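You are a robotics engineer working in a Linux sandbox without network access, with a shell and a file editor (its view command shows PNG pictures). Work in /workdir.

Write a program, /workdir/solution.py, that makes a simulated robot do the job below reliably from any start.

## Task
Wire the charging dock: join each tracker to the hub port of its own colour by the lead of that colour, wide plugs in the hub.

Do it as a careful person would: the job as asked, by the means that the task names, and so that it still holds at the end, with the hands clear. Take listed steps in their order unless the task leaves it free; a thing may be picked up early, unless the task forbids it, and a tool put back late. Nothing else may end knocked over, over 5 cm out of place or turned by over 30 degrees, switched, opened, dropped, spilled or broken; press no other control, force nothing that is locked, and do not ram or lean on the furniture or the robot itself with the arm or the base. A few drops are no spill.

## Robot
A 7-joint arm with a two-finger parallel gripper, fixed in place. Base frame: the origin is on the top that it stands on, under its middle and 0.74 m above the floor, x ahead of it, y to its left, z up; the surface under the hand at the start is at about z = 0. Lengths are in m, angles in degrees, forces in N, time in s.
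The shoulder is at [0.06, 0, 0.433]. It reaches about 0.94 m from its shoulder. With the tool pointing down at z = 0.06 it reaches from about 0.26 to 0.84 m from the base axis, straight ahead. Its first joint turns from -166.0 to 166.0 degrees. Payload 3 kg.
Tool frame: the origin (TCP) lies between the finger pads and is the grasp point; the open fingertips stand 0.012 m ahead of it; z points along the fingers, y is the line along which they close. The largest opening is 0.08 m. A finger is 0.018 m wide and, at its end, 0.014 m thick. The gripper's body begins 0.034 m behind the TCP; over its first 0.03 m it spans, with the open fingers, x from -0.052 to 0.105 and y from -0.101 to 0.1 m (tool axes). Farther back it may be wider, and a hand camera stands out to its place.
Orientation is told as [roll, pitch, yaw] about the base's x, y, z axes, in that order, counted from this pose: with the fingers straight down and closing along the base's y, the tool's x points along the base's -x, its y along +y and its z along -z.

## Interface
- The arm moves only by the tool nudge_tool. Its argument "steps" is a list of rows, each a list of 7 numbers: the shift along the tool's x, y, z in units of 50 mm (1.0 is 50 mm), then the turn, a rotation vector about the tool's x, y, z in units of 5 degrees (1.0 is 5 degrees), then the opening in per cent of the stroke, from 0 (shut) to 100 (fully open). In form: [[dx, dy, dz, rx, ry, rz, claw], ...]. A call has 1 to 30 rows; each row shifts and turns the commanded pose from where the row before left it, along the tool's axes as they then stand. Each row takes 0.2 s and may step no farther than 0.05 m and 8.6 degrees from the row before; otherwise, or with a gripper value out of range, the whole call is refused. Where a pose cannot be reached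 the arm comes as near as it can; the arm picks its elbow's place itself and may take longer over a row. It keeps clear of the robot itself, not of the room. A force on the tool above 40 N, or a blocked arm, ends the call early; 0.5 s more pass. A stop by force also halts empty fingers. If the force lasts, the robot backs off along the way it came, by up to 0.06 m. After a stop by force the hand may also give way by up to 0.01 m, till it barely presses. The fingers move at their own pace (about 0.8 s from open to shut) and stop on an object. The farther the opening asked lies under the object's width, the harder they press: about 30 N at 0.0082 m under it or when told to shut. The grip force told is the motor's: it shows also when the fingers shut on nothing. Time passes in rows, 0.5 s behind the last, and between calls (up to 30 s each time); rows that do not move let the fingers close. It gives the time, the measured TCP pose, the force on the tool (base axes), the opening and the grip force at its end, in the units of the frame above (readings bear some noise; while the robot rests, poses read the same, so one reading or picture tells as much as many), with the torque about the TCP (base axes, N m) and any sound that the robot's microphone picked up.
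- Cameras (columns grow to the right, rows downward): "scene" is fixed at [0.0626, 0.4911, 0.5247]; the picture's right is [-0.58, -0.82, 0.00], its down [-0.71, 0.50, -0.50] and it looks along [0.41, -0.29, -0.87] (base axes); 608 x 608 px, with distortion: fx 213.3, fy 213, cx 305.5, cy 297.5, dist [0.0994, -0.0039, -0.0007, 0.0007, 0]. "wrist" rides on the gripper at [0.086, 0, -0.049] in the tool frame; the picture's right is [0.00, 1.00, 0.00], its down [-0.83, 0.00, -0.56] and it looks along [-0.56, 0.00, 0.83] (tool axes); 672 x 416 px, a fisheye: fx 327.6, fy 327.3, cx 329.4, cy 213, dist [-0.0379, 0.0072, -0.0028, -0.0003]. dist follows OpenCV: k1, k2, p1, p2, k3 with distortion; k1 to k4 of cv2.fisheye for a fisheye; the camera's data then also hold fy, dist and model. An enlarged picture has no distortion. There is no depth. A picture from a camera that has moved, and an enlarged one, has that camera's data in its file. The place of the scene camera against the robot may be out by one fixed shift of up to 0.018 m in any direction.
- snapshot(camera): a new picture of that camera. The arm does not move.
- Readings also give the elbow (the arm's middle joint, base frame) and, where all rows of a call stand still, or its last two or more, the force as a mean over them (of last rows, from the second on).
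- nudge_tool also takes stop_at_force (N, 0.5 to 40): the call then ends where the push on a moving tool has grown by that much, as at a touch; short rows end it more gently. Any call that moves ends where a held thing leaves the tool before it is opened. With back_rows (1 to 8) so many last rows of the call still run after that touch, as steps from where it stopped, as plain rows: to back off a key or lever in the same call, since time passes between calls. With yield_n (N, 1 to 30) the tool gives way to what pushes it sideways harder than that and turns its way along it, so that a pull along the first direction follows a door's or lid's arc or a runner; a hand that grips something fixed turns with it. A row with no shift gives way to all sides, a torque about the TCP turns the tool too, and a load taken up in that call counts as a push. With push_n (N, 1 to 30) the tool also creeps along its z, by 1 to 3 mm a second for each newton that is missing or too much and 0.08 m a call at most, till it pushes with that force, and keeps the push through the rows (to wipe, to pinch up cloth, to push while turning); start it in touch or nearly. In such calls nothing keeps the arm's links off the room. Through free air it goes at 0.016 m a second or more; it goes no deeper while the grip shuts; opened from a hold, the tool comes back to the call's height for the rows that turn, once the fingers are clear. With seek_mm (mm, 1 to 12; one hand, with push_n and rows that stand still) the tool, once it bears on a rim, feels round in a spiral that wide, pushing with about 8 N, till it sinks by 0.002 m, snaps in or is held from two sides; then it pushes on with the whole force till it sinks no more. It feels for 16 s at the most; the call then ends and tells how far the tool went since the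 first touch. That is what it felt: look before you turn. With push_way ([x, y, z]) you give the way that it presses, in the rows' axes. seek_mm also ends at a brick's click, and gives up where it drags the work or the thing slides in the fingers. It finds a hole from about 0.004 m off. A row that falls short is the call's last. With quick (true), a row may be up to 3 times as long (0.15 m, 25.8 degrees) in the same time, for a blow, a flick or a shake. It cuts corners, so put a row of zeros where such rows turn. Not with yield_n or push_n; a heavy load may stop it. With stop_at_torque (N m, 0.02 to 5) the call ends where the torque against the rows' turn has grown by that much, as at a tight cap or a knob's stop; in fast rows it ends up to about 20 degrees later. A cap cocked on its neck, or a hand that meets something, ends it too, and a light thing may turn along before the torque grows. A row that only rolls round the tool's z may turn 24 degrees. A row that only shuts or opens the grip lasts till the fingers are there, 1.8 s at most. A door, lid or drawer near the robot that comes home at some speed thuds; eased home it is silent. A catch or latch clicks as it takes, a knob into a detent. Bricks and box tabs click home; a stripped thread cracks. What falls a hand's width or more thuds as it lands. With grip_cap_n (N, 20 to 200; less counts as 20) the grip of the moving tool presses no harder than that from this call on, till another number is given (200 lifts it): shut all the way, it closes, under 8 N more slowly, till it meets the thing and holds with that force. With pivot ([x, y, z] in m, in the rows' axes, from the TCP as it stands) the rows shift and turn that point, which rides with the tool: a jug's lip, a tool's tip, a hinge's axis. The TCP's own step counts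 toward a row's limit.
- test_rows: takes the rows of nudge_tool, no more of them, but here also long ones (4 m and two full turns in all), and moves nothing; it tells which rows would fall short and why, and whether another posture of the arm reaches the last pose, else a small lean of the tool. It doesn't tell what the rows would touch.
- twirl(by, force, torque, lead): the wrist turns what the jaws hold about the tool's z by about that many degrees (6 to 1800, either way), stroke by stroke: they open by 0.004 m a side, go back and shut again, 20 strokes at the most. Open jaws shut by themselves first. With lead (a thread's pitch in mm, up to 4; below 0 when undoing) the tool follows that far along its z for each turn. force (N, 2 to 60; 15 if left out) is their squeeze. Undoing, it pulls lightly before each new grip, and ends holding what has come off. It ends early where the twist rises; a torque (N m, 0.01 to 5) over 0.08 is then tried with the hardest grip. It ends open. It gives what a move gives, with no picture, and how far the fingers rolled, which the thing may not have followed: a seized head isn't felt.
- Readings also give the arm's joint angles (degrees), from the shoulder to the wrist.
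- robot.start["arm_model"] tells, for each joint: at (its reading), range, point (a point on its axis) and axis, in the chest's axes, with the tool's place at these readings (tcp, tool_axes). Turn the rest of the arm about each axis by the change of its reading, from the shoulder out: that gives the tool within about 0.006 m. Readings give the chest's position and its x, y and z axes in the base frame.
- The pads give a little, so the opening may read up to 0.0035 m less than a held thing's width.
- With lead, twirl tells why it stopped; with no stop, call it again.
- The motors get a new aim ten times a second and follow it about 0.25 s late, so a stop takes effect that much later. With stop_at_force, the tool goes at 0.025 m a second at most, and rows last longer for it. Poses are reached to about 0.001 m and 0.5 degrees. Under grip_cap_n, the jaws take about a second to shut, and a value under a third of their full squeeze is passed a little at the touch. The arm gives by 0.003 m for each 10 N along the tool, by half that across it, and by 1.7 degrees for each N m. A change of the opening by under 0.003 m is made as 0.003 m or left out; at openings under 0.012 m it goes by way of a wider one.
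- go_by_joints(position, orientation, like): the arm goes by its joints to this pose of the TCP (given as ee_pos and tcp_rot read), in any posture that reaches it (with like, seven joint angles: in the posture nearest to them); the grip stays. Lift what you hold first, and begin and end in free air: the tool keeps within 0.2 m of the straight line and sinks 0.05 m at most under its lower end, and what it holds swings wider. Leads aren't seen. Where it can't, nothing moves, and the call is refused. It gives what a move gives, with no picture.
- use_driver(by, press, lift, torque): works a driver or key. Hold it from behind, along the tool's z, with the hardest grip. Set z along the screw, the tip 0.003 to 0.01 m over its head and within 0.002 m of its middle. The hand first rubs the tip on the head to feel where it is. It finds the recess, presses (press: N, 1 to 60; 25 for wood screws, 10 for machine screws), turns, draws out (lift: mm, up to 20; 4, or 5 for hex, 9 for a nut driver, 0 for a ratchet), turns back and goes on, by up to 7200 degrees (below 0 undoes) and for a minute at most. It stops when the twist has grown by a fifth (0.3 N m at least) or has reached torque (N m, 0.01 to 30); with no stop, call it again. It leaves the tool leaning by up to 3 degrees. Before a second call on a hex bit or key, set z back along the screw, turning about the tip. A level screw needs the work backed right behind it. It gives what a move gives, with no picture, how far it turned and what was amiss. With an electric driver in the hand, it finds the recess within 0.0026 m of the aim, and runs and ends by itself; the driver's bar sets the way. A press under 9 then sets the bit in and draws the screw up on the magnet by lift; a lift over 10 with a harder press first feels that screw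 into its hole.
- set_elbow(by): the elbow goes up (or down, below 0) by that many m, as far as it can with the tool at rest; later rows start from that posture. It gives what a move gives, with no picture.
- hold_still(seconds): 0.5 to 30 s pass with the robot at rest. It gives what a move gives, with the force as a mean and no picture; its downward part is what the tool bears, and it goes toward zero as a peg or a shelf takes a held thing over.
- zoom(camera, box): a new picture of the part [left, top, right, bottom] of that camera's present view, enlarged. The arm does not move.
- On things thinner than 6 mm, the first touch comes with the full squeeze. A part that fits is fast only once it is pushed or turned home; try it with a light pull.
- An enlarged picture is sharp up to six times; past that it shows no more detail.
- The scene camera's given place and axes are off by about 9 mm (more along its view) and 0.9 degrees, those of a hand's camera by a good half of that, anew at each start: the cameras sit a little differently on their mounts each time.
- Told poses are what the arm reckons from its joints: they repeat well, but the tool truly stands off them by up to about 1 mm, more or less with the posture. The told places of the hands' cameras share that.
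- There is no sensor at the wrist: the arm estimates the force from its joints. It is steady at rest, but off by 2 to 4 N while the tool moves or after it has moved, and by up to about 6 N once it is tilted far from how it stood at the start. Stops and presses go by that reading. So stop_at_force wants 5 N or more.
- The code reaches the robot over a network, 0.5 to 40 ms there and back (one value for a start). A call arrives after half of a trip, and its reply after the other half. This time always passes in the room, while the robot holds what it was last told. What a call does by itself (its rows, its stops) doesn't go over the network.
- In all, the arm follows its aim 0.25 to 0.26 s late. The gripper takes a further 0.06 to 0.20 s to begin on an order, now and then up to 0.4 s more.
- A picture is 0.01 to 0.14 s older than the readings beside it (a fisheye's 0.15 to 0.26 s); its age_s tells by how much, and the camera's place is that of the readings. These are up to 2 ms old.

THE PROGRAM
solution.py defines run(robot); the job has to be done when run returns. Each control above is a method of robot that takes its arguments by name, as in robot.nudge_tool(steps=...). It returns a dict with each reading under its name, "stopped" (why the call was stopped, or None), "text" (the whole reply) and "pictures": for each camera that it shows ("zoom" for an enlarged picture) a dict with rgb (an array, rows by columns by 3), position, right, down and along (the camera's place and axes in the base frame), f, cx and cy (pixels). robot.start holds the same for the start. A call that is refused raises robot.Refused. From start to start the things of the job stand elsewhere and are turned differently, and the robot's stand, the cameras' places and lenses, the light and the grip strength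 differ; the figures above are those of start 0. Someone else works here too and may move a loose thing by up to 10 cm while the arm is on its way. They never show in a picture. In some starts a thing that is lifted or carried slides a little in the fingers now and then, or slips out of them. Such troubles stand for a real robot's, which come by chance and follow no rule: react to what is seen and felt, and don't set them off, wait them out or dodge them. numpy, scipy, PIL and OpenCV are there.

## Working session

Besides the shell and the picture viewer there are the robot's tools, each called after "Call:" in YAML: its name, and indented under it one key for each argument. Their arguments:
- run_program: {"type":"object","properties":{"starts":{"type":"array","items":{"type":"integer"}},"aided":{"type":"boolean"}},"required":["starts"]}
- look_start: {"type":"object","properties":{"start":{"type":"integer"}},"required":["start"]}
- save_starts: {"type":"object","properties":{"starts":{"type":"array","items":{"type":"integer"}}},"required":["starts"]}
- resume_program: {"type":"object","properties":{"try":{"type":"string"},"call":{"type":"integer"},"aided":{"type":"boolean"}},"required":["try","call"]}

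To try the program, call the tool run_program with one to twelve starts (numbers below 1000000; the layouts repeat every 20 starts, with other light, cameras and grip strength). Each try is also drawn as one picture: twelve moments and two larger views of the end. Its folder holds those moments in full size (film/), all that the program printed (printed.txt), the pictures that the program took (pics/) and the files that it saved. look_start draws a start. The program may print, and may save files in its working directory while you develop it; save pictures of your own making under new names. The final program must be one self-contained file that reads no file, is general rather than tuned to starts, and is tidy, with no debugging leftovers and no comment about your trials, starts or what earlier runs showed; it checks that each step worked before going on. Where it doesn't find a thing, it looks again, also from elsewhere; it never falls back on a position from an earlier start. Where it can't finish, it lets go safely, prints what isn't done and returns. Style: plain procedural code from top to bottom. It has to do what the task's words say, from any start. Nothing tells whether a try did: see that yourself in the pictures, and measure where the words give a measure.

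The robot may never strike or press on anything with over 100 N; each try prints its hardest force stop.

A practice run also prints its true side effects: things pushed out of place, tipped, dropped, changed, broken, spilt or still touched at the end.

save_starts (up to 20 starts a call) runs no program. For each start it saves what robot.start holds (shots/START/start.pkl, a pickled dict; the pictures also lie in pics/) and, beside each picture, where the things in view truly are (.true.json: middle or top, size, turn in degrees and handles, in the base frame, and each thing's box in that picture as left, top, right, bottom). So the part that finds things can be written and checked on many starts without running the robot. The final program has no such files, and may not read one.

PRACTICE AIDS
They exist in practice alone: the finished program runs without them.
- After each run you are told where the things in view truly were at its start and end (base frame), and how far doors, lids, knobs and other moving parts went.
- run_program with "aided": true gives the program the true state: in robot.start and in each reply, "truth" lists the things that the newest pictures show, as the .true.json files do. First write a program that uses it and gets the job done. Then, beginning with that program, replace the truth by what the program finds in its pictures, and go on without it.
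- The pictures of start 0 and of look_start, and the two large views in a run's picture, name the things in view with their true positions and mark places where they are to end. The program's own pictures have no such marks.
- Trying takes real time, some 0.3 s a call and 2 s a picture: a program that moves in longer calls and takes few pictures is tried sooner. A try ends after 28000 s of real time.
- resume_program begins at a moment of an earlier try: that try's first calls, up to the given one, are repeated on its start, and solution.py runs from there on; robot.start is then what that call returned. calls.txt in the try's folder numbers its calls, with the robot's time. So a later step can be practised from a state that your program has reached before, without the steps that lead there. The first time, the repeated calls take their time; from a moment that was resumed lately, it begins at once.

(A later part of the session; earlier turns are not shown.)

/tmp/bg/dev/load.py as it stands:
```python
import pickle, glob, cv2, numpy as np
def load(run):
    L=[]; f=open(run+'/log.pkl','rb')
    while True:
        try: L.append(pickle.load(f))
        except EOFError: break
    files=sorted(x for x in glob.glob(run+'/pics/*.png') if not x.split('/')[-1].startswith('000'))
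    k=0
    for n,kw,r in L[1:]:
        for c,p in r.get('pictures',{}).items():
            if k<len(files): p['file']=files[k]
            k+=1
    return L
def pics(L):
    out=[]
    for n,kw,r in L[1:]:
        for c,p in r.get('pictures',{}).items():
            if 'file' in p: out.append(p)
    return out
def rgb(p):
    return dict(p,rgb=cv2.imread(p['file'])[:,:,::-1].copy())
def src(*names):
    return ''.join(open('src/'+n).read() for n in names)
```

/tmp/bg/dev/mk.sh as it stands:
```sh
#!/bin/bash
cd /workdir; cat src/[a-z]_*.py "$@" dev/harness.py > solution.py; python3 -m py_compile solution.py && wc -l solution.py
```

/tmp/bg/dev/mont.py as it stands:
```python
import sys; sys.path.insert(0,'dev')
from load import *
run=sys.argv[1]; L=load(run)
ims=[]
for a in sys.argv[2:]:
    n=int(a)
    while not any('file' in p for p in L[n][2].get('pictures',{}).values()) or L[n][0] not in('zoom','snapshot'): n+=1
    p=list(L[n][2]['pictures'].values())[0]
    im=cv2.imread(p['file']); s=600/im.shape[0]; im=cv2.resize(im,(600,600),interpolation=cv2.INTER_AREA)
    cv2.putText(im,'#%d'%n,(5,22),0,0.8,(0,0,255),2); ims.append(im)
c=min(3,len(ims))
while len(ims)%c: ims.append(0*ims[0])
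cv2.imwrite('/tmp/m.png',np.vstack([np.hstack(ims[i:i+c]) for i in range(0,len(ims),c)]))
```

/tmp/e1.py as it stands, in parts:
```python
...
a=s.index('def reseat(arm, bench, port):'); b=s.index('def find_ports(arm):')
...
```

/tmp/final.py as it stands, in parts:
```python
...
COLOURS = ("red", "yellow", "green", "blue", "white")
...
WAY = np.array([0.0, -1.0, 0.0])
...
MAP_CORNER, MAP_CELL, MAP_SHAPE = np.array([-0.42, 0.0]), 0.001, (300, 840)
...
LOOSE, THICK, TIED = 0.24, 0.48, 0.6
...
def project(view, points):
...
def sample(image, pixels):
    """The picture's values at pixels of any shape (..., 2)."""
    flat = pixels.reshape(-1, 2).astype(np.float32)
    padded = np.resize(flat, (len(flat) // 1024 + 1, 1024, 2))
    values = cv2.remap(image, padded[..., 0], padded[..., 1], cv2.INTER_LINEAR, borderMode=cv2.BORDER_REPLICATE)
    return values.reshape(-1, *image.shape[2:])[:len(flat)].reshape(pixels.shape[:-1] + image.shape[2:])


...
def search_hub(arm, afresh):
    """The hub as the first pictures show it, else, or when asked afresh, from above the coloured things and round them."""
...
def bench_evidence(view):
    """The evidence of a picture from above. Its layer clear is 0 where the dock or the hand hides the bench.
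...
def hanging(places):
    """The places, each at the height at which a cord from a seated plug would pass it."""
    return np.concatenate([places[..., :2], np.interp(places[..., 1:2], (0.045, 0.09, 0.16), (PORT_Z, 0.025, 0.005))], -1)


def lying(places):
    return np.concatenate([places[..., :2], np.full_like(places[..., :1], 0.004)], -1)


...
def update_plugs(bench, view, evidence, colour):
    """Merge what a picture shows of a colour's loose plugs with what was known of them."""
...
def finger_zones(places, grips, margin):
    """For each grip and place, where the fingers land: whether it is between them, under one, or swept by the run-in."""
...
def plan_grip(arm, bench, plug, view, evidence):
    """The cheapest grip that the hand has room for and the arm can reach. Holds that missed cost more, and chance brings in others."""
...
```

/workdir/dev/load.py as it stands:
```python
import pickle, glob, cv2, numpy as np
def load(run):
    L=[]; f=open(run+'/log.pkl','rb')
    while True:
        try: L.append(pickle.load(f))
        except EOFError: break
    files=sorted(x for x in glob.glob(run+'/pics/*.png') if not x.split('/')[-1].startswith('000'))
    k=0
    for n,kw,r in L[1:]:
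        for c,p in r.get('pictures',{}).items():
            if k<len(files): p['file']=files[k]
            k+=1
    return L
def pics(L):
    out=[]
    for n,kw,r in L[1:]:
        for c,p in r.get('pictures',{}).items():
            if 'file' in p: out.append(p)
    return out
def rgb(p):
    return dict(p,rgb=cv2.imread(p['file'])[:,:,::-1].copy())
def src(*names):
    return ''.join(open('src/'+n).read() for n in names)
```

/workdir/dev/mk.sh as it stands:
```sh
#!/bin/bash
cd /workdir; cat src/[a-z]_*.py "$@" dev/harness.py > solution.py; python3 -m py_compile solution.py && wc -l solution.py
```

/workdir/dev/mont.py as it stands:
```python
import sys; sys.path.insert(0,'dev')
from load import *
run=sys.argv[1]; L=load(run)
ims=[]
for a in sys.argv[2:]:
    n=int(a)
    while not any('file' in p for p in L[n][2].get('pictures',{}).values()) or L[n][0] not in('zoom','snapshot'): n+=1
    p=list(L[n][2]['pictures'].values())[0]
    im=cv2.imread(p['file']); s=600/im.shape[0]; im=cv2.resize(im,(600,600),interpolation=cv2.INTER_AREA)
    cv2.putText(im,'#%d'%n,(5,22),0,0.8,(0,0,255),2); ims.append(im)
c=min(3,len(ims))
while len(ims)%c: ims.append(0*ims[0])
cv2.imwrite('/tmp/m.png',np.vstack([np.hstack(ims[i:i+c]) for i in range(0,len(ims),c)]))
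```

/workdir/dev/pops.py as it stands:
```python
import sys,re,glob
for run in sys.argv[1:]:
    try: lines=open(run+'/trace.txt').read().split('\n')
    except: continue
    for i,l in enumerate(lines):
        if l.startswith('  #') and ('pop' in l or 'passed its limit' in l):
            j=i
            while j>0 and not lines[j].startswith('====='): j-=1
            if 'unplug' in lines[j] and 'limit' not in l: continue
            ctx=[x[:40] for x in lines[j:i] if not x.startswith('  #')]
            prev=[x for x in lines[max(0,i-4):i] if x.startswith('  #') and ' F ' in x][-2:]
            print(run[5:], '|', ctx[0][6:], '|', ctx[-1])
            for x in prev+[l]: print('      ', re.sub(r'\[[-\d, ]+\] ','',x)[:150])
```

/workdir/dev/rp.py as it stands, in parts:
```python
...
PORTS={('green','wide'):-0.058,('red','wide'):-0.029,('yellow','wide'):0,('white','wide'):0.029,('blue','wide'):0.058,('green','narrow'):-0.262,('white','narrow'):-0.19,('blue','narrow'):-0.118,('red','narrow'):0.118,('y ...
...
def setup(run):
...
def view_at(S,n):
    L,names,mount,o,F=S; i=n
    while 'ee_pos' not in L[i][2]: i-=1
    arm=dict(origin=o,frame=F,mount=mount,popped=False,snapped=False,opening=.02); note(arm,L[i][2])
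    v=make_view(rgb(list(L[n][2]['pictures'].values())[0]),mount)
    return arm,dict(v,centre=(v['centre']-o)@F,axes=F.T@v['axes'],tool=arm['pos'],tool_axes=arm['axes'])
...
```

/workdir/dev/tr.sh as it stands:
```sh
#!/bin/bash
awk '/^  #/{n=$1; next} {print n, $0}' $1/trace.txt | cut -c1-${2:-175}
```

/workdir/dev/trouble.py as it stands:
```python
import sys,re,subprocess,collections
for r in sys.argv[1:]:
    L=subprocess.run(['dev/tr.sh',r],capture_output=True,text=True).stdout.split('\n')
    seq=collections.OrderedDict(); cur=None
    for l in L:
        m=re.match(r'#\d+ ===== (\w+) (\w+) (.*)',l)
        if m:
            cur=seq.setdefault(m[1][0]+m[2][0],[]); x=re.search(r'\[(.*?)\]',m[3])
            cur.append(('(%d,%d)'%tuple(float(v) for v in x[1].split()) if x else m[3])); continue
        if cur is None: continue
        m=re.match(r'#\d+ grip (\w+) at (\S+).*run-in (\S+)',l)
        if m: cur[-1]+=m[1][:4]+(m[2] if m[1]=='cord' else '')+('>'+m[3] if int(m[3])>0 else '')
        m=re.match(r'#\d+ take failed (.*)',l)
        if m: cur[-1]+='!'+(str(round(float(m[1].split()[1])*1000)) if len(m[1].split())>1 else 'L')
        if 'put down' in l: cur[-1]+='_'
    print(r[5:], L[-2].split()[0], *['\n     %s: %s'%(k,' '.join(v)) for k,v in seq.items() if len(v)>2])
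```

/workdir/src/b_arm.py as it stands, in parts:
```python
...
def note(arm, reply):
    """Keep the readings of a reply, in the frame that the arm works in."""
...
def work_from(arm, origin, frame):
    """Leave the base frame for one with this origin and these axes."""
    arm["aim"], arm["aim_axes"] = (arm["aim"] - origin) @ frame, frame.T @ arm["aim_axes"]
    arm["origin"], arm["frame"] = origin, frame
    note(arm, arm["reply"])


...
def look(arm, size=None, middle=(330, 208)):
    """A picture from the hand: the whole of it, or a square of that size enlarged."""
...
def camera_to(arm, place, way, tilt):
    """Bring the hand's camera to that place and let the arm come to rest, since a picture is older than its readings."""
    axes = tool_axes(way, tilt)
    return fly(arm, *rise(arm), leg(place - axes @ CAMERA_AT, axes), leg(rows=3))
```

```bash
cd /workdir; python3 dev/trouble.py runs/050_start* | cut -c1-400; python3 dev/pops.py runs/050_start* | cut -c1-250; dev/tr.sh runs/050_start264 | cut -c1-150 | tail -150
```

```text
050_start264 #726 
     yn: (34,29)body unplug_ (84,130)body!14 (84,132)coll_ (88,74)body!14 (88,74)body!14 (100,60)body_ (154,77)cord-84 (118,157)body 
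     yw: (44,91)roll!8 (44,83)roll!L (43,80) (29,74)body>24 
     rn: (146,79)body (127,16)any!0 (236,30)cord-92 (130,39)body!9 (221,81)cord-68!0 (117,36)body>24_ (97,112)body>24_ (47,168)cord-100 (116,75)coll!3 (116,71)cord-40_ (93,152)body 
     wn: (62,66) (42,49) (-181,88)cord-64!0 (-180,88)cord-52!0 (-182,89)cord-72!0 (41,76) (39,51) (58,56) (38,46) (41,51) (57,54) (38,78) (55,60) (-181,88)cord-68!0 (-181,88)cord-52!0 (-180,89)cord-64!0 (-180,89)cord-56!0 (61,60)
050_start400 #430 
     bn: (-215,86)cord-56_ (-122,13)cord-36_ (-54,121)body!13 (-48,123)body!14 (-41,123)body!14 (-46,116)cord-80 (-60,124)body>34_ (-112,161)roll!L (-117,171)body!13 (-116,167)body proud proud (-110,25)body_ (-94,193)roll!13 (-94,191)any_ (-97,177)roll
050_start401 #203
050_start402 #232
050_start404 #451 
     gw: (-27,70)body>14!L (-27,70)body>14!L (-27,70)body 
     yn: (34,33)body unplug_ (78,123)body 
     yw: (41,97)roll!8 (42,89)roll!L (41,85) (29,79)body>23!17 (30,78)body 
     wn: (33,41) (7,84)cord-36!2 (-178,81)cord-104 (-130,103)cord-72 (-112,182)cord-15_ (-104,181)body
050_start405 #214
050_start408 #250 
     ww: (-227,63)cord-20_ (-168,58)any_ (-122,168)coll
050_start413 #249
050_start414 #245
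050_start416 #236
050_start417 #307 
     yn: (60,119)body proud!0 proud_ (228,66)body proud 
     rn: (141,67)cord-72 (87,103)cord-16_ (148,169)body
050_start418 #216
050_start264 | yellow wide 0.76 [44.3 91.3] 87 Tr | grip rolling at -1 tilt 2 turn 0 roll -1
         #89 137.6 [0.4173, 0.3763, 0.0575] [15.8, 1.9, 177.7] F [0.6, -1.1, 0.2] w 0.0175 0.0  
         #90 140.0 [0.4179, 0.3768, 0.0254] [15.8, 1.9, 177.7] F [2.0, -0.3, 1.5] w 0.0173 0.0  stopped in row 9: the force on the tool changed by as much as
         #91 144.1 [0.4171, 0.3552, 0.0144] [5.0, 1.9, 177.4] F [2.5, -0.6, 0.5] w 0.0173 0.0  stopped in row 18: the force on the tool passed its limit at 4
050_start264 | red narrow 0.0 [236.   30.5] 47 Fa | arch 0.95 [-9.  4. 27.]
         #378 613.1 [0.5423, 0.3572, 0.0296] [-0.1, 20.2, 132.5] F [1.4, -1.3, 0.3] w 0.018 0.2  
         #379 614.1 [0.5422, 0.3572, 0.0297] [-0.1, 20.2, 132.5] F [1.3, -1.2, 0.4] w 0.0022 34.3  
         #380 618.4 [0.5103, 0.4202, 0.0505] [-0.1, 20.2, 132.5] F [2.0, -2.3, 1.0] w 0.0022 34.2 pop 
050_start404 | yellow wide 0.76 [41.2 97.1] 90 Tr | grip rolling at -1 tilt 2 turn 0 roll -1
         #113 175.4 [0.4148, 0.3804, 0.0574] [16.2, 1.7, -179.3] F [-0.8, 0.7, 0.0] w 0.0174 0.0  
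         #114 177.7 [0.4137, 0.3802, 0.0254] [16.2, 1.7, -179.4] F [-1.2, -0.4, 1.7] w 0.0174 0.2  stopped in row 9: the force on the tool changed by as much
         #115 181.7 [0.4146, 0.3602, 0.0145] [4.4, 1.9, -179.7] F [-0.4, 1.0, 1.2] w 0.0174 0.2  stopped in row 17: the force on the tool passed its limit at
050_start404 | blue wide 0.97 [-101.    49.3] 5 F | grip body at 0 tilt 14 turn 0 roll 0 ope
         #199 325.2 [0.2733, 0.3223, 0.0573] [0.1, 14.1, 94.7] F [0.4, -0.5, 0.4] w 0.0224 0.2  
         #200 327.8 [0.2736, 0.3236, 0.0143] [0.0, 14.0, 94.7] F [-0.9, 0.8, 0.1] w 0.0224 0.1  stopped in row 9: the force on the tool passed its limit at 4
050_start408 | blue narrow 0.95 [-220.   102.4] - | grip body at 0 tilt 25 turn 0 roll 0 ope
         #159 251.4 [0.0585, 0.3246, 0.0573] [0.0, 25.1, 25.5] F [-1.1, 0.0, 0.5] w 0.0179 0.1  
         #160 254.0 [0.0592, 0.3246, 0.015] [-0.1, 25.1, 25.5] F [-1.1, 0.5, 0.2] w 0.0179 0.0  stopped in row 9: the force on the tool passed its limit at 4
#560 seat white wide 0.76 [ 0.2 -1.   0.  23.3]
#560 seat yellow wide 0.53 [-1.6  0.3  0.   6.1]
#562 seat red narrow 0.55 [ -0.1  -4.2   0.  -17.1]
#562 seat yellow narrow 0.53 [-1.1  0.6  0.  66.2]
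#564 ===== white narrow 0.0 [41.6 76.2] -171 False 0.0
#568 seat green narrow 0.76 [  0.9  -0.5   0.  -77.1]
#570 seat blue narrow 0.81 [  1.6  -0.    0.  -87.3]
#570 seat blue wide 0.8 [-0.9 -0.9  0.  10.3]
#570 seat green wide 0.92 [  0.5  -0.7   0.  -55.9]
#570 seat red wide 0.8 [  1.2   0.1   0.  -81.6]
#570 seat white wide 0.78 [ 0.1 -1.   0.  28.6]
#570 seat yellow wide 0.53 [-1.  -0.3  0.  49.5]
#572 seat red narrow 0.54 [ -0.   -3.7   0.  -26.8]
#572 seat yellow narrow 0.52 [-0.9  0.9  0.  64.9]
#574 ===== white narrow 0.0 [39.7 51.3] -180 False 0.0
#578 seat green narrow 0.77 [  0.7  -0.5   0.  -79.6]
#580 seat blue narrow 0.81 [   1.6   -0.2    0.  -102.3]
#580 seat blue wide 0.8 [-0.8 -1.1  0.   8.5]
#580 seat green wide 0.92 [  0.7  -0.8   0.  -53.5]
#580 seat red wide 0.79 [  1.3   0.    0.  -82.5]
#580 seat white wide 0.78 [ 0.2 -1.1  0.  24.4]
#580 seat yellow wide 0.49 [-0.8 -0.2  0.  52.8]
#582 seat red narrow 0.55 [  0.   -4.    0.  -26.6]
#582 seat yellow narrow 0.52 [-0.9  0.7  0.  72.4]
#584 ===== white narrow 0.0 [58.2 56.2] 152 False 0.0
#586 seat green narrow 0.77 [  0.9  -0.8   0.  -79.2]
#588 seat blue narrow 0.82 [  1.9  -0.1   0.  -84.2]
#588 seat blue wide 0.79 [-0.6 -1.   0.   4.7]
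#588 seat green wide 0.93 [  0.9  -0.8   0.  -54.7]
#588 seat red wide 0.81 [  1.5   0.    0.  -79.4]
#588 seat white wide 0.76 [ 0.2 -1.2  0.  18.2]
#588 seat yellow wide 0.54 [-1.6  0.3  0.   3.7]
#590 seat red narrow 0.55 [ -0.   -4.1   0.  -16.6]
#590 seat yellow narrow 0.53 [-0.8  0.8  0.  69.1]
#594 seat green narrow 0.77 [  0.7  -0.8   0.  -81.3]
#596 seat blue narrow 0.81 [  1.7  -0.1   0.  -81.9]
#596 seat blue wide 0.79 [-0.8 -1.   0.  10.7]
#596 seat green wide 0.91 [  0.7  -0.8   0.  -52.7]
#596 seat red wide 0.8 [  1.3   0.1   0.  -84.2]
#596 seat white wide 0.76 [ 0.1 -1.1  0.  13.5]
#596 seat yellow wide 0.48 [-0.9 -0.   0.  44.3]
#598 seat red narrow 0.54 [ -0.2  -4.    0.  -23.9]
#598 seat yellow narrow 0.52 [-0.9  0.9  0.  68.7]
#600 ===== white narrow 0.0 [38.5 46.6] -180 False 0.0
#604 seat green narrow 0.77 [  0.8  -0.4   0.  -79.2]
#606 seat blue narrow 0.81 [  1.6  -0.1   0.  -98.9]
#606 seat blue wide 0.78 [-0.9 -1.1  0.   9. ]
#606 seat green wide 0.9 [  0.6  -1.    0.  -53.2]
#606 seat red wide 0.8 [  1.2  -0.1   0.  -82.2]
#606 seat white wide 0.78 [ 0.3 -1.2  0.  37. ]
#606 seat yellow wide 0.57 [-1.7 -0.1  0.  11. ]
#608 seat red narrow 0.57 [ -0.2  -4.2   0.  -22.7]
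#608 seat yellow narrow 0.54 [-1.1  0.6  0.  66.6]
#610 ===== white narrow 0.0 [41.5 51.6] -180 False 0.0
#614 seat green narrow 0.77 [  0.4  -0.5   0.  -78.1]
#616 seat blue narrow 0.79 [  1.6  -0.2   0.  -91.4]
#616 seat blue wide 0.78 [-0.7 -1.   0.   8.8]
#616 seat green wide 0.91 [  0.7  -0.9   0.  -54.7]
#616 seat red wide 0.81 [  1.4   0.    0.  -79.4]
#616 seat white wide 0.78 [ 0.1 -1.1  0.  18.2]
#616 seat yellow wide 0.55 [-1.6  0.2  0.   4.1]
#618 seat red narrow 0.55 [ -0.1  -4.1   0.  -22.6]
#618 seat yellow narrow 0.53 [-1.   0.8  0.  64.8]
#620 ===== white narrow 0.0 [57.5 54.7] 152 False 0.0
#622 seat green narrow 0.77 [  0.8  -0.7   0.  -75.9]
#624 seat blue narrow 0.81 [  1.6  -0.1   0.  -98. ]
#624 seat blue wide 0.78 [-0.9 -1.   0.  12.9]
#624 seat green wide 0.93 [  0.6  -0.8   0.  -53.7]
#624 seat red wide 0.8 [  1.3  -0.    0.  -81.9]
#624 seat white wide 0.77 [ 0.2 -1.2  0.  28.5]
#624 seat yellow wide 0.56 [-2.   0.3  0.   4. ]
#626 seat red narrow 0.56 [  0.   -4.4   0.  -24.4]
#626 seat yellow narrow 0.53 [-0.8  0.4  0.  65.4]
#630 seat green narrow 0.78 [  0.7  -0.7   0.  -76. ]
#632 seat blue narrow 0.82 [   1.7    0.1    0.  -100.5]
#632 seat blue wide 0.79 [-0.7 -1.   0.  17.6]
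#632 seat green wide 0.92 [  0.7  -0.7   0.  -57. ]
#632 seat red wide 0.8 [  1.3   0.1   0.  -85. ]
#632 seat white wide 0.77 [ 0.2 -1.   0.  17.5]
#632 seat yellow wide 0.53 [-1.3  0.1  0.  24.3]
#634 seat red narrow 0.55 [  0.1  -4.5   0.  -14.9]
#634 seat yellow narrow 0.52 [-0.8  0.4  0.  67.2]
#636 ===== white narrow 0.0 [38.2 78.5] -166 False 0.0
#638 seat green narrow 0.77 [  0.9  -0.7   0.  -77.5]
#640 seat blue narrow 0.81 [  1.7  -0.1   0.  -80.5]
#640 seat blue wide 0.8 [-0.6 -1.   0.  14.1]
#640 seat green wide 0.9 [  0.8  -0.8   0.  -56.7]
#640 seat red wide 0.8 [  1.4   0.2   0.  -79.2]
#640 seat white wide 0.78 [ 0.3 -1.1  0.  17.6]
#640 seat yellow wide 0.43 [-1.4  0.8  0.  13.7]
#642 seat red narrow 0.51 [  0.   -3.3   0.  -21. ]
#642 seat yellow narrow 0.52 [-1.   0.9  0.  68.7]
#644 seat yellow wide 0.55 [-1.   0.2  0.  25. ]
#648 seat green narrow 0.76 [  0.9  -0.6   0.  -78.8]
#650 seat blue narrow 0.79 [  1.5   0.2   0.  -93.6]
#650 seat blue wide 0.79 [-0.9 -0.9  0.  12.9]
#650 seat green wide 0.92 [  0.5  -0.5   0.  -56.5]
#650 seat red wide 0.8 [  1.1   0.3   0.  -78.7]
#650 seat white wide 0.77 [ 0.2 -0.9  0.  28.3]
#650 seat yellow wide 0.49 [-1.2  0.2  0.  44.3]
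#652 seat red narrow 0.57 [ -0.1  -4.2   0.  -17.4]
#652 seat yellow narrow 0.54 [-1.   0.5  0.  65.7]
#654 ===== white narrow 0.0 [55.  60.6] 157 False 0.0
#656 ===== white narrow 0.69 [-181.8   88.6] -60 True -0.05
#657 grip cord at -68 tilt 20 turn -4 roll 0 open 12 run-in 0 out [20. 67.] price 10.96 refused 0
#659 arch 0.94 [ 1.  0. -1.]
#662 take failed 2.7 0.0
#667 ===== white narrow 0.7 [-181.2   88.9] -58 True -0.05
#668 grip cord at -52 tilt 7 turn -9 roll 0 open 12 run-in 0 out [52. 29.] price 11.66 refused 0
#670 arch 0.11 [-0.  0.  3.]
#673 take failed 3.2 0.0
#678 seat green narrow 0.77 [  0.8  -0.7   0.  -79.7]
#680 seat blue narrow 0.82 [   2.1    0.2    0.  -111.3]
#680 seat blue wide 0.79 [-1.  -1.   0.  16.7]
#680 seat green wide 0.89 [  0.7  -0.8   0.  -55.8]
#680 seat red wide 0.79 [  1.2   0.1   0.  -79. ]
#680 seat white wide 0.75 [ 0.2 -1.   0.  29.5]
#680 seat yellow wide 0.54 [-1.3 -0.   0.  31.8]
#682 seat red narrow 0.56 [ -0.1  -4.    0.  -18.7]
#682 seat yellow narrow 0.53 [-1.1  0.7  0.  69.5]
#684 ===== white narrow 0.69 [-180.6   89.4] -57 True -0.05
#685 grip cord at -64 tilt 20 turn -4 roll 0 open 12 run-in 0 out [53. 29.] price 12.89 refused 0
#687 arch 0.95 [0. 0. 1.]
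#690 take failed 3.0 0.0
#695 ===== white narrow 0.68 [-180.2   89.1] -57 True -0.05
#696 grip cord at -56 tilt 7 turn -9 roll 0 open 12 run-in 0 out [52. 30.] price 15.44 refused 0
#698 arch 0.95 [-1. -0.  7.]
#701 take failed 4.3 0.0
#708 seat green narrow 0.77 [  0.8  -0.5   0.  -84.3]
#710 seat blue narrow 0.82 [   2.1    0.2    0.  -129.3]
#710 seat blue wide 0.77 [-0.8 -0.8  0.  16. ]
#710 seat green wide 0.92 [  0.7  -0.7   0.  -57.4]
#710 seat red wide 0.8 [  1.3   0.2   0.  -78.8]
#710 seat white wide 0.77 [ 0.2 -1.   0.  19.5]
#710 seat yellow wide 0.57 [-1.5 -0.1  0.  14.7]
#712 seat red narrow 0.54 [ -0.3  -4.    0.  -24.2]
#712 seat yellow narrow 0.52 [-1.2  0.8  0.  65.9]
#714 seat blue narrow 0.71 [  1.5   0.2   0.  -92.8]
#716 ===== white narrow 0.0 [61.1 60.9] 148 False 0.0
#718 seat green narrow 0.79 [  0.9  -0.4   0.  -80.8]
#720 seat blue narrow 0.79 [   2.     0.1    0.  -122.9]
#720 seat blue wide 0.79 [-0.9 -1.2  0.  19.5]
#720 seat green wide 0.92 [  0.7  -1.1   0.  -53.5]
#720 seat red wide 0.8 [  1.3  -0.1   0.  -78.8]
#720 seat white wide 0.78 [ 0.1 -1.3  0.  14.2]
#720 seat yellow wide 0.48 [-1.  -0.1  0.  43.6]
#722 seat red narrow 0.54 [  0.   -3.9   0.  -30.9]
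#722 seat yellow narrow 0.51 [-1.   0.6  0.  68.7]
#724 seat blue narrow 0.71 [  1.5   0.2   0.  -99.8]
#726 Not done: these plugs are not in their ports: narrow white
```

```bash
cd /workdir && dev/tr.sh runs/050_start264 | grep -v " seat " | cut -c1-170 | sed -n 1,400p | grep -n -A70 "===== white wide" | head -110; python3 dev/mont.py runs/050_start264 656 659 564 584 654 726
```

```text
7:#22 ===== white wide 0.99 [-243.    25.2] -20 False 0.46
8-#23 grip body at 0 tilt 25 turn 0 roll 4 open 22 run-in 0 out [0. 1.] price 0.17 refused 0
9-#28 put down [-230.  145.] 0
10-#34 ===== green narrow 0.97 [-83.8 112.9] -20 False -0.52
11-#35 grip body at 0 tilt 25 turn 0 roll 0 open 18 run-in 0 out [0. 0.] price 1.13 refused 0
12-#40 in hand narrow 0.65 [-0.8 -0.7  0.  -0.7  0.  -0.2] 0.66 [ -0.8  -0.4  -0.6  -6.4 -29.1   0.2]
13-#42 press True True 0.0115 [0.2, 11.6, -1.4]
14-#51 ===== green wide 0.65 [-29.2  70.1] 31 False -0.65
15-#52 grip body at 0 tilt 25 turn 0 roll 0 open 22 run-in 0 out [0. 0.] price 1.79 refused 0
16-#57 in hand wide 0.64 [ -0.6  -2.6   0.  -10.8   0.    0.1] 0.67 [ -0.7  -2.2  -0.9 -11.3 -37.9   0.1]
17-#59 press True True 0.0151 [-0.2, 12.6, -1.5]
18-#66 ===== yellow narrow 0.74 [34.  29.3] 81 False -0.2
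19-#67 grip body at 0 tilt 7 turn -10 roll -11 open 22 run-in 0 out [0. 0.] price 0.55 refused 0
20-#73 in hand narrow 0.6 [-1.3  1.6  0.  18.2  0.   0. ] 0.69 [  -1.1    1.5    3.5   11.1 -248.2    0.2]
21-#75 seek snap -1.5 [-0.0002, -0.0062, 0.001]
22-#85 survey [('rw', 0.7, 204, 61, -17), ('rn', 0.7, 147, 79, -17), ('yw', 0.7, 45, 91, 87), ('bw', 0.81, -101, 49, 4), ('bn', 0.8, -161, 45, 4), ('ww', 0.8, -227, 140, 25)
23-#87 ===== yellow wide 0.76 [44.3 91.3] 87 True -0.05
24-#88 grip rolling at -1 tilt 2 turn 0 roll -16 open 17 run-in 0 out [0. 0.] price 0.50 refused 0
25-#93 take failed 9.4 0.0084
26-#97 ===== yellow wide 0.72 [44.  83.7] 84 True -0.05
27-#98 grip rolling at -1 tilt 2 turn 0 roll -16 open 17 run-in 0 out [0. 0.] price 2.50 refused 0
28-#102 take failed 9.3
29-#105 ===== yellow wide 0.75 [43.2 80.3] 80 True -0.05
30-#107 ===== yellow narrow unplug
31-#113 put down [100. 145.] 17
32-#123 ===== yellow wide 0.61 [29.6 74.6] 67 False 0.2
33-#124 grip body at -3 tilt 7 turn 0 roll -8 open 22 run-in 24 out [0. 0.] price 1.35 refused 0
34-#130 in hand wide 0.6 [-1.1  0.2  0.   2.6  0.  -0. ] 0.73 [-1.   0.3 -0.4 -4.6 35.7 -0.2]
35-#132 seek  2.2 [0.0, -0.0033, -0.0014]
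36-#133 press True True 0.0149 [-7.0, 18.2, 4.5]
37-#140 ===== yellow narrow 0.67 [ 84.4 130.9] 95 False 0.07
38-#141 grip body at 0 tilt 14 turn 0 roll 0 open 18 run-in 0 out [0. 0.] price 0.00 refused 0
39-#144 take failed 0.8 0.0139
40-#147 pat 13.8
41-#150 ===== yellow narrow 0.67 [ 84.1 132.3] 95 False 0.08
42-#151 grip collar at -23 tilt 7 turn 0 roll 0 open 12 run-in -2 out [0. 0.] price 0.57 refused 0
43-#158 put down [70. 60.] 0
44-#164 ===== yellow narrow 0.61 [88.2 74.9] 52 False 0.02
45-#165 grip body at 0 tilt 25 turn 0 roll -4 open 18 run-in 0 out [0. 0.] price 0.31 refused 0
46-#168 take failed 0.3 0.0139
47-#171 pat 12.4
48-#174 ===== yellow narrow 0.65 [88.1 74.1] 51 False 0.05
49-#175 grip body at 0 tilt 14 turn -10 roll -4 open 22 run-in 0 out [0. 0.] price 1.29 refused 0
50-#178 take failed 0.3 0.0139
51-#181 pat 12.1
52-#184 ===== blue wide 0.97 [-101.3   49.3] 5 False 0.38
53-#185 grip body at 0 tilt 14 turn 0 roll 0 open 22 run-in 0 out [0. 0.] price 0.00 refused 0
54-#191 in hand wide 0.63 [-0.6 -0.9  0.  12.2  0.  -0. ] 0.67 [ -0.6  -0.   -1.4   2.6 -16.9   0.8]
55-#193 press True True 0.0151 [0.4, 11.2, -1.7]
56-#202 ===== blue narrow 0.9 [-208.8   15.8] -57 False -0.42
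57-#203 grip cord at -80 tilt 7 turn 18 roll 0 open 12 run-in 0 out [34. 61.] price 4.57 refused 0
58-#205 arch 0.92 [-1.  0.  5.]
59-#215 ===== blue narrow 0.92 [-157.5   62.7] -41 False -0.38
60-#216 grip body at 0 tilt 14 turn 10 roll 0 open 22 run-in 0 out [0. 0.] price 0.12 refused 0
61-#221 in hand narrow 0.59 [-0.9  0.3  0.   3.3  0.   0. ] 0.65 [ -0.9   0.3   0.3   1.2 -24.3  -0. ]
62-#223 press False True 0.0115 [-0.3, 16.9, -5.3]
63-#234 survey [('rw', 0.9, 204, 62, -17), ('rn', 0.85, 147, 79, -17), ('yn', 0.74, 93, 71, 57), ('ww', 0.7, -227, 139, 24), ('wn', 0.7, -301, 67, 12)]
64-#236 ===== red narrow 0.93 [146.4  79.4] -17 False -0.48
65-#237 grip body at 0 tilt 14 turn 0 roll 0 open 18 run-in 0 out [0. 0.] price 0.00 refused 0
66-#242 in hand narrow 0.64 [-0.8 -0.   0.  -2.3  0.   0.1] 0.66 [ -0.9   0.2  -0.5  -2.7 -20.5  -0.2]
67-#244 press False True 0.0115 [3.1, 16.1, -4.7]
68-#245 short 2.9
69-#248 press True True 0.0043 [3.1, 28.6, 0.4]
70-#255 ===== red wide 0.95 [200.9  58.6] 7 False 0.37
71-#256 grip collar at -23 tilt 7 turn 0 roll 0 open 12 run-in -2 out [0. 0.] price 0.50 refused 0
72-#263 in hand wide 0.68 [-0.7 -0.4  0.  -8.8  0.   8.1] 0.69 [ -0.8  -0.1  -0.4 -12.6 -21.2   9.5]
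73-#265 press True True 0.0046 [1.1, 23.8, -0.5]
74:#272 ===== white wide 0.73 [-226.7  139.2] 24 False 0.2
75-#273 grip collar at -23 tilt 7 turn 0 roll 0 open 12 run-in -2 out [0. 0.] price 0.50 refused 0
76-#280 in hand wide 0.65 [-0.  -0.5  0.  33.8  0.  -7.7] 0.7 [  0.1  -0.9   0.8  30.3 -10.3   5.5]
77-#280 in hand narrow 0.43 [ 2.1 -0.2  0.  33.7  0.  32.7] 0.55 [ -1.4  -2.8   3.5  33.1  93.5 -54.1]
78-#282 press True True 0.0048 [3.2, 24.3, 0.5]
79-#295 survey [('yn', 0.68, 101, 60, 59)]
80-#297 ===== yellow narrow 0.72 [100.9  60. ] 56 False -0.19
81-#298 grip body at 0 tilt 25 turn -10 roll -8 open 22 run-in 0 out [-23.  16.] price 15.48 refused 0
82-#305 put down [145.  80.] 34
83-#310 ===== yellow narrow 0.78 [154.1  77.8] 19 False -0.23
84-#311 grip cord at -84 tilt 7 turn -83 roll 0 open 12 run-in 0 out [-32.  62.] price 4.81 refused 0
85-#313 arch 0.86 [ 4.  0. 15.]
86-#323 ===== yellow narrow 0.85 [118.1 157.2] 55 False -0.2
87-#324 grip body at 0 tilt 14 turn -10 roll 0 open 22 run-in 0 out [0. 0.] price 0.31 refused 0
88-#329 in hand narrow 0.62 [-1.  -0.1  0.   6.4  0.   0.1] 0.63 [ -1.    0.2  -0.2   3.  -17.8   0.2]
89-#331 press False True 0.0115 [5.6, 17.7, -6.5]
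90-#332 short 3.6
91-#334 in hand narrow 0.55 [ 0.1  0.1  0.   0.2  0.  -0. ] 0.61 [  0.1   0.    0.3  -6.  -51.7  -1.2]
92-#336 seek snap -1.7 [-0.0005, -0.0062, 0.0013]
93-#342 ===== white narrow 0.0 [62. 66.] 148 False 0.0
94-#358 survey [('rn', 0.47, 123, 18, -33), ('wn', 0.47, -17, 149, 48)]
95-#362 ===== red narrow 0.55 [127.9  16.6] -17 True -0.05
96-#363 grip any at -24 tilt 30 turn 0 roll 0 open 12 run-in 0 out [11. 43.] price 4.86 refused 0
97-#366 take failed -0.1 0.0
98-#373 ===== red narrow 0.0 [236.   30.5] 47 False 0.0
99-#374 grip cord at -92 tilt 20 turn -4 roll 0 open 18 run-in 0 out [-31.  63.] price 5.49 refused 0
100-#376 arch 0.95 [-9.  4. 27.]
101-#390 ===== red narrow 0.57 [130.5  39.3] -16 False -0.14
102-#391 grip body at 0 tilt 25 turn 0 roll 0 open 18 run-in 0 out [0. 0.] price 0.08 refused 0
103-#394 take failed 0.1 0.0091
104-#399 ===== red narrow 0.0 [221.1  81.9] 52 False 0.0
105-#400 grip cord at -68 tilt 20 turn 18 roll 0 open 12 run-in 0 out [-37.  59.] price 5.74 refused 0
106-#402 arch 0.94 [-15.   1.  23.]
107-#405 take failed 0.0 0.0
108-#412 ===== red narrow 0.69 [117.7  36.8] -39 False -0.2
109-#413 grip body at -5 tilt 14 turn 10 roll 8 open 22 run-in 24 out [0. 0.] price 4.30 refused 0
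110-#419 in hand narrow 0.58 [-1.1 10.   0.   4.2  0.   0.1] 0.6 [-1.   9.4  0.9  4.7  3.8 -0.1]
111-#420 put down [100. 100.] 34
112-#426 ===== red narrow 0.55 [ 97.8 112.3] 28 False -0.06
113-#427 grip body at -3 tilt 25 turn 0 roll 0 open 18 run-in 24 out [0. 0.] price 2.38 refused 0
114-#433 in hand narrow 0.52 [-1.  18.4  0.   5.1  0.   0. ] 0.65 [  -0.7   18.1    3.6  -13.6 -252.     0.2]
115-#434 put down [160. 120.] 52
116-#440 ===== red narrow 0.0 [ 47.5 168. ] -61 False 0.0
```

View /tmp/m.png

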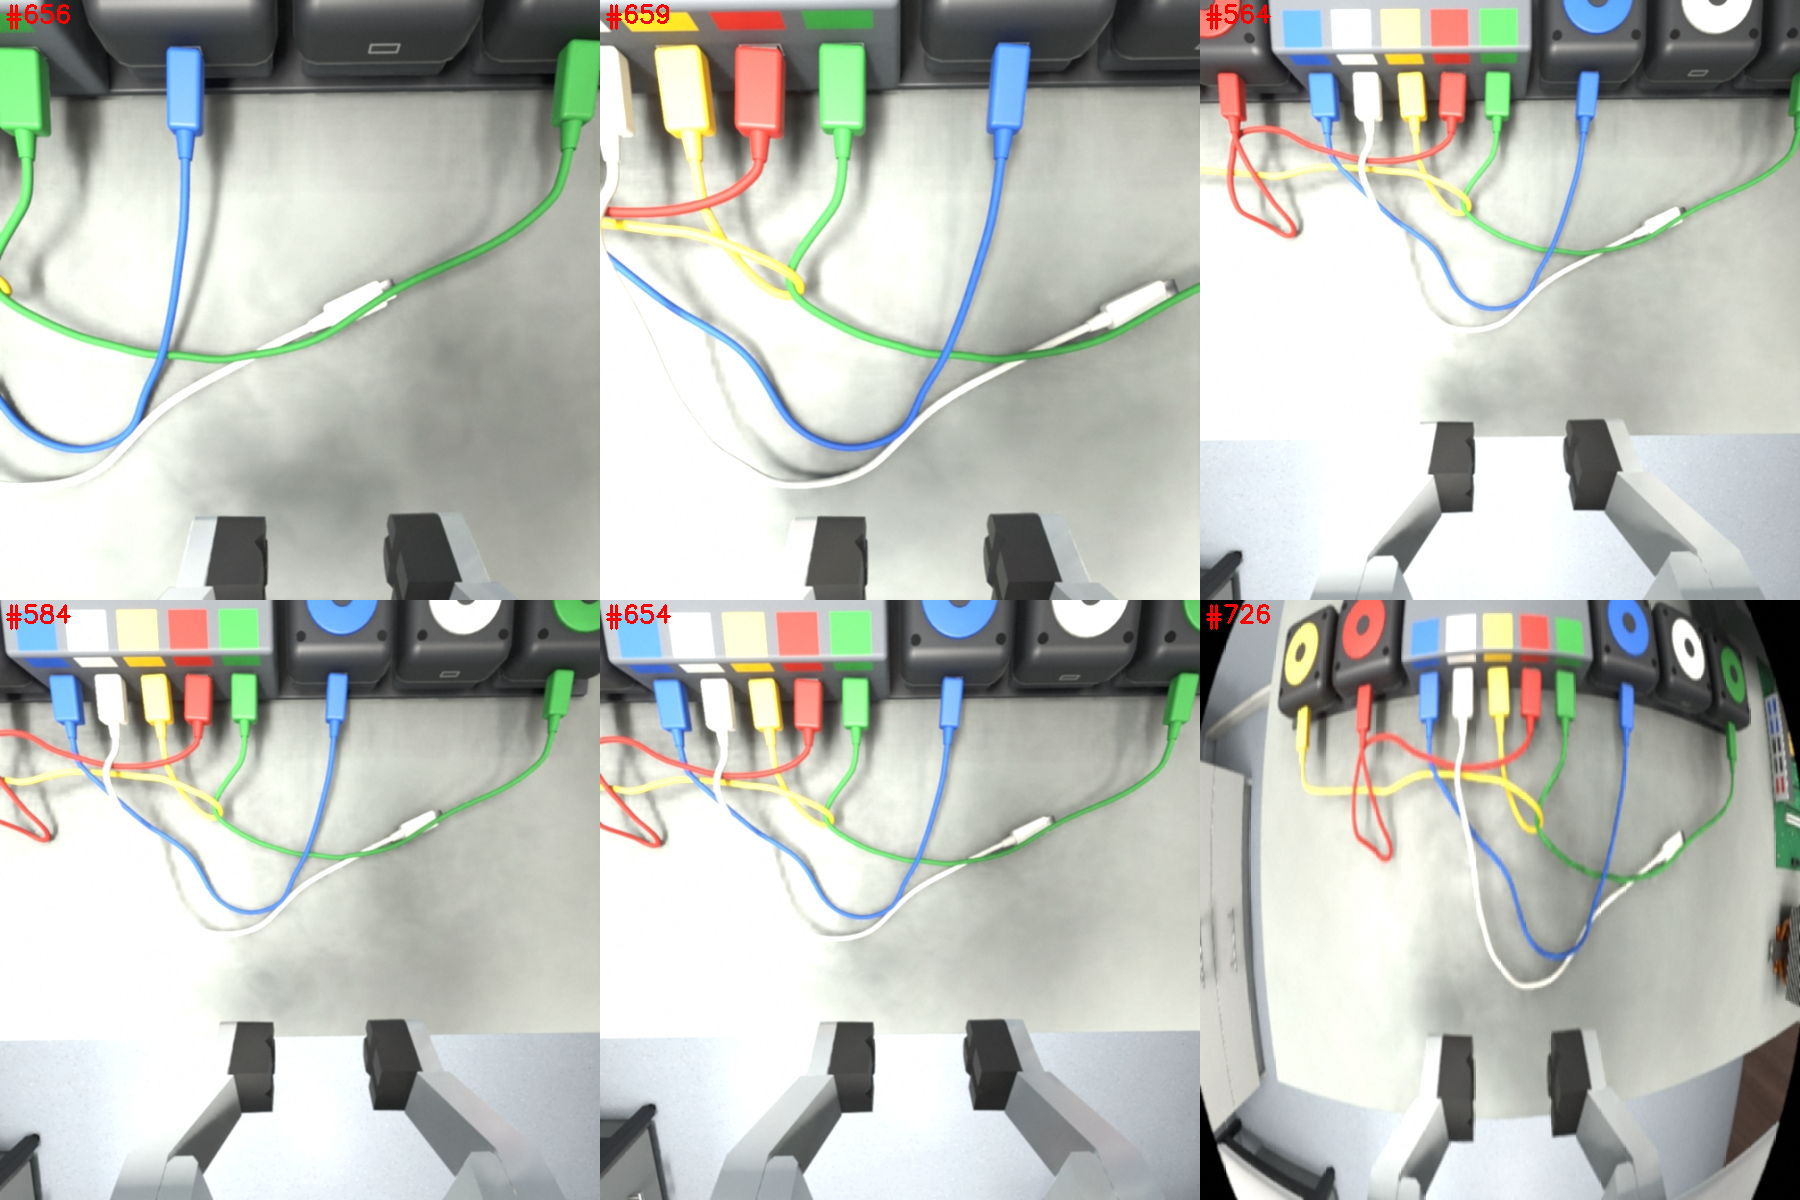

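```bash
cd /workdir && cat > /tmp/r.py <<'E'
import sys; sys.path.insert(0,'dev')
exec(open('dev/rp.py').read().split("if __name__")[0])
S=setup(sys.argv[1]); ims=[]
for n in map(int,sys.argv[2:]):
    arm,view=view_at(S,n); ev=bench_evidence(view); c,k=S[1][n]
    bench=dict(waiting=None,curl=1,ports=PORTS,seated=set(PORTS)-{(c,k)},proud=set(),tries=dict.fromkeys(PORTS,1),missed={k:[] for k in PORTS},map={c:np.zeros(MAP_SHAPE,np.float32) for c in COLOURS},plugs=[])
    update_plugs(bench,view,ev,c); plug=bench['plugs'][0]
    keep={}; _c=clutter_round; _b=by_price
    def clutter_round(*a): keep['c']=_c(*a); keep['cord']=a[-1]; return keep['c']
    def by_price(*a): keep['g']=_b(*a); return keep['g']
    print(n,c,k,end=' '); g=plan_grip(arm,bench,plug,view,ev); clutter_round=_c; by_price=_b; low,w,air=keep['c'][:3]
    for q in keep['g'][:14]:
        b,u,s=finger_zones(low,[q],.001); b2,u2,s2=finger_zones(air,[q],.003)
        print('   ',q['hold'],round(q['cord']*1000),q.get('place'),q['tilt'],round(np.degrees(q['yaw'])),round(q['price'],2),'between',b.sum(),'under',u.sum(),'air',b2.sum(),u2.sum())
    im=view['rgb'][:,:,::-1].copy()
    def dots(P,col,r=1):
        for p in project(view,P): cv2.circle(im,tuple(np.clip(p,-999,9999).astype(int).tolist()),r,col,-1)
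    for wt,col in ((LOOSE,(255,255,0)),(THICK,(0,128,255)),(TIED,(255,0,255))): dots(lying(low[w==wt]),col,2)
    dots(hanging(air),(0,0,0),1); dots(keep['cord'],(0,255,255),2)
    for g in keep['g'][:1]:
        for s in (-1,1):
            Q=np.array([(x,s*(g['opening']/2+y),0) for x,y in ((-.009,0),(.009,0),(.009,.014),(-.009,.014))])@g['axes'].T+g['tip']
            cv2.polylines(im,[project(view,Q).astype(np.int32)],True,(0,0,255),2)
    ims.append(im)
cv2.imwrite('/tmp/m.png',np.hstack(ims))
E
python3 /tmp/r.py runs/050_start264 656 684; sed -n '/#660 /,/#664 /p' runs/050_start264/trace.txt | cut -c1-200
```

```text
656 white narrow grip cord at -56 tilt 7 turn 0 roll 0 open 12 run-in 0 out [53. 28.] price 5.66 refused 0
    cord 56 None 7 570 5.66 between 0 under 23 air 0 1
    cord 56 None 20 570 5.79 between 0 under 23 air 0 1
    cord 60 None 7 565 5.84 between 0 under 24 air 0 2
    cord 64 None 7 565 5.84 between 0 under 23 air 0 2
    cord 68 None 7 570 5.96 between 0 under 24 air 0 2
    cord 60 None 20 565 5.97 between 0 under 24 air 0 2
    cord 64 None 20 565 5.97 between 0 under 23 air 0 2
    cord 68 None 20 570 6.09 between 0 under 24 air 0 2
    cord 72 None 7 597 6.17 between 0 under 22 air 0 0
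    cord 72 None 20 597 6.3 between 0 under 22 air 0 0
    cord 56 None 7 547 6.39 between 0 under 21 air 0 7
    cord 68 None 7 593 6.42 between 0 under 26 air 0 1
    cord 72 None 7 574 6.43 between 1 under 23 air 0 0
    cord 60 None 7 542 6.49 between 0 under 22 air 0 7
684 white narrow grip cord at -56 tilt 7 turn -9 roll 0 open 12 run-in 0 out [53. 29.] price 5.53 refused 0
    cord 56 None 7 563 5.53 between 0 under 22 air 0 0
    cord 52 None 7 563 5.53 between 0 under 23 air 0 0
    cord 52 None 20 563 5.66 between 0 under 23 air 0 0
    cord 56 None 20 563 5.66 between 0 under 22 air 0 0
    cord 60 None 7 563 5.71 between 0 under 24 air 0 0
    cord 64 None 7 568 5.71 between 0 under 23 air 0 0
    cord 52 None 7 540 5.81 between 0 under 21 air 0 0
    cord 60 None 20 563 5.84 between 0 under 24 air 0 0
    cord 64 None 20 568 5.84 between 0 under 23 air 0 0
    cord 52 None 20 540 5.94 between 0 under 21 air 0 0
    cord 48 None 7 563 6.07 between 1 under 23 air 0 0
    cord 48 None 20 563 6.2 between 1 under 23 air 0 0
    cord 64 None 7 591 6.23 between 0 under 25 air 0 0
    cord 56 None 7 540 6.24 between 0 under 21 air 0 5
  #660 1056.7 [0.2765, 0.4037, 0.0576] [-0.3, 19.9, 25.0] F [2.6, -0.2, 1.5] w 0.012 0.0 [45, 39, 13, 128, 3, 31, 28]  
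  #661 1059.4 [0.2757, 0.4052, 0.0171] [-0.4, 19.9, 24.9] F [0.3, -1.5, 3.7] w 0.012 0.1 [46, 46, 12, 124, 3, 28, 28]  stopped in row 9: the force on the tool changed by as much as was asked; the comm
  #662 1060.3 [0.2764, 0.4044, 0.0175] [-0.5, 19.9, 24.8] F [1.3, -2.9, 3.2] w 0.0 25.9 [46, 45, 12, 124, 2, 28, 28]  
take failed 2.7 0.0
  #663 1062.0 [0.2766, 0.4043, 0.0179] [-0.4, 19.9, 24.9] F [0.3, -0.3, 0.4] w 0.012 0.1 [46, 45, 12, 125, 3, 28, 28]  
  #664 1062.8 [0.2766, 0.4043, 0.0179] [-0.4, 19.9, 24.9] F [0.3, -0.3, 0.4] w 0.012 0.1 [46, 45, 12, 125, 3, 28, 28]  
```

View /tmp/m.png

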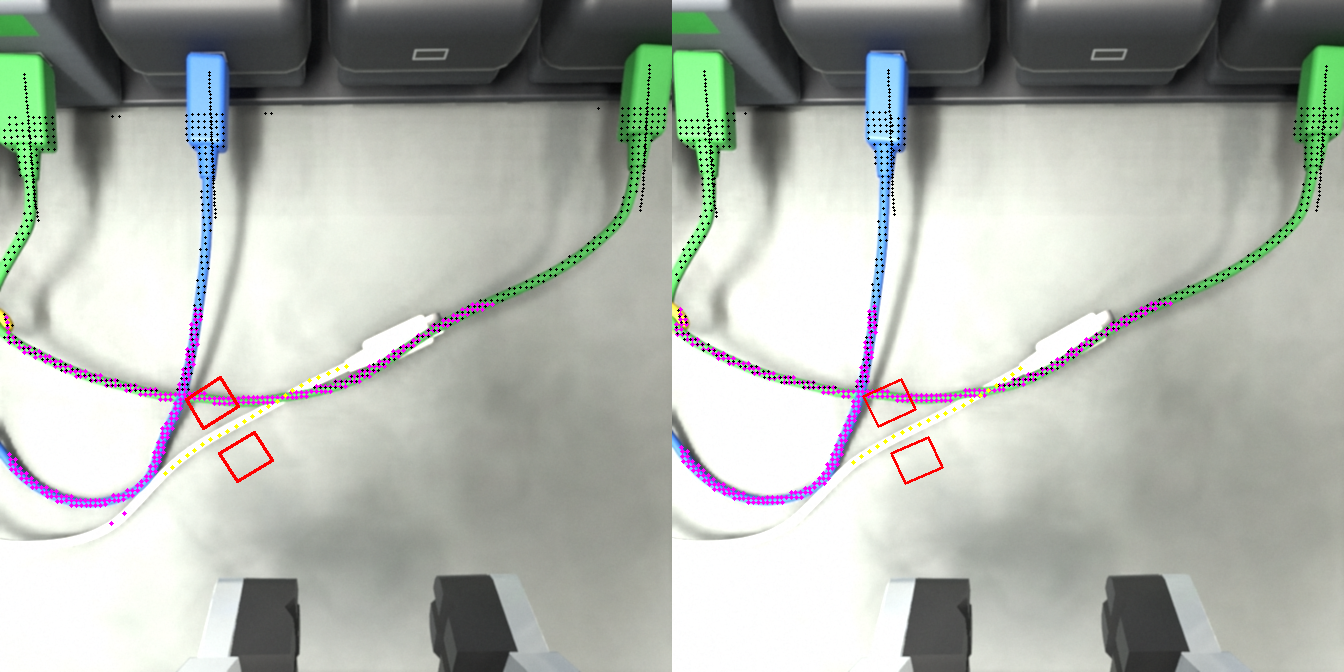

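```bash
cd /workdir && cat > dev/z_exp.py <<'E'


def run(robot):
    arm = {"robot": robot, "mount": np.zeros(6), "opening": 0.08, "origin": np.zeros(3), "frame": np.eye(3), "popped": False, "snapped": False}
    note(arm, robot.start)
    hub = search_hub(arm, False)
    work_from(arm, np.r_[hub["middle"][0], hub["middle"][1] + 0.012, 0], np.eye(3))
    arm["opening"] = 0.022
    for x, y, h, tilt in ((0, 0.14, 0.27, 29), (-0.07, 0.12, 0.27, 25), (0, 0.10, 0.27, 30), (0, 0.10, 0.21, 28), (0, 0.05, 0.21, 14), (0.0, 0.2, 0.21, 45)):
        camera_to(arm, np.array([x, y, h]), WAY, tilt)
        out = []
        for size, middle in ((None, None), (416, (330, 208)), (330, (330, 170)), (200, (330, 208))):
            v = look(arm, size, middle)
            P = np.array([[a, b, 0] for a in np.linspace(-0.03, 0.03, 7) for b in np.linspace(0.085, 0.125, 7)])
            Q = np.array([[a + x, b, 0] for a in np.linspace(-0.07, -0.04, 7) for b in np.linspace(0.085, 0.125, 7)])
            out.append((size, np.median(sample(v["rgb"], project(v, P)), 0).tolist(), np.median(sample(v["rgb"], project(v, Q)), 0).tolist(), round(v["rgb"].mean())))
        print("All", x, y, h, *out, sep="\n   ")
E
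dev/mk.sh dev/z_exp.py
```

```text
1890 solution.py
```

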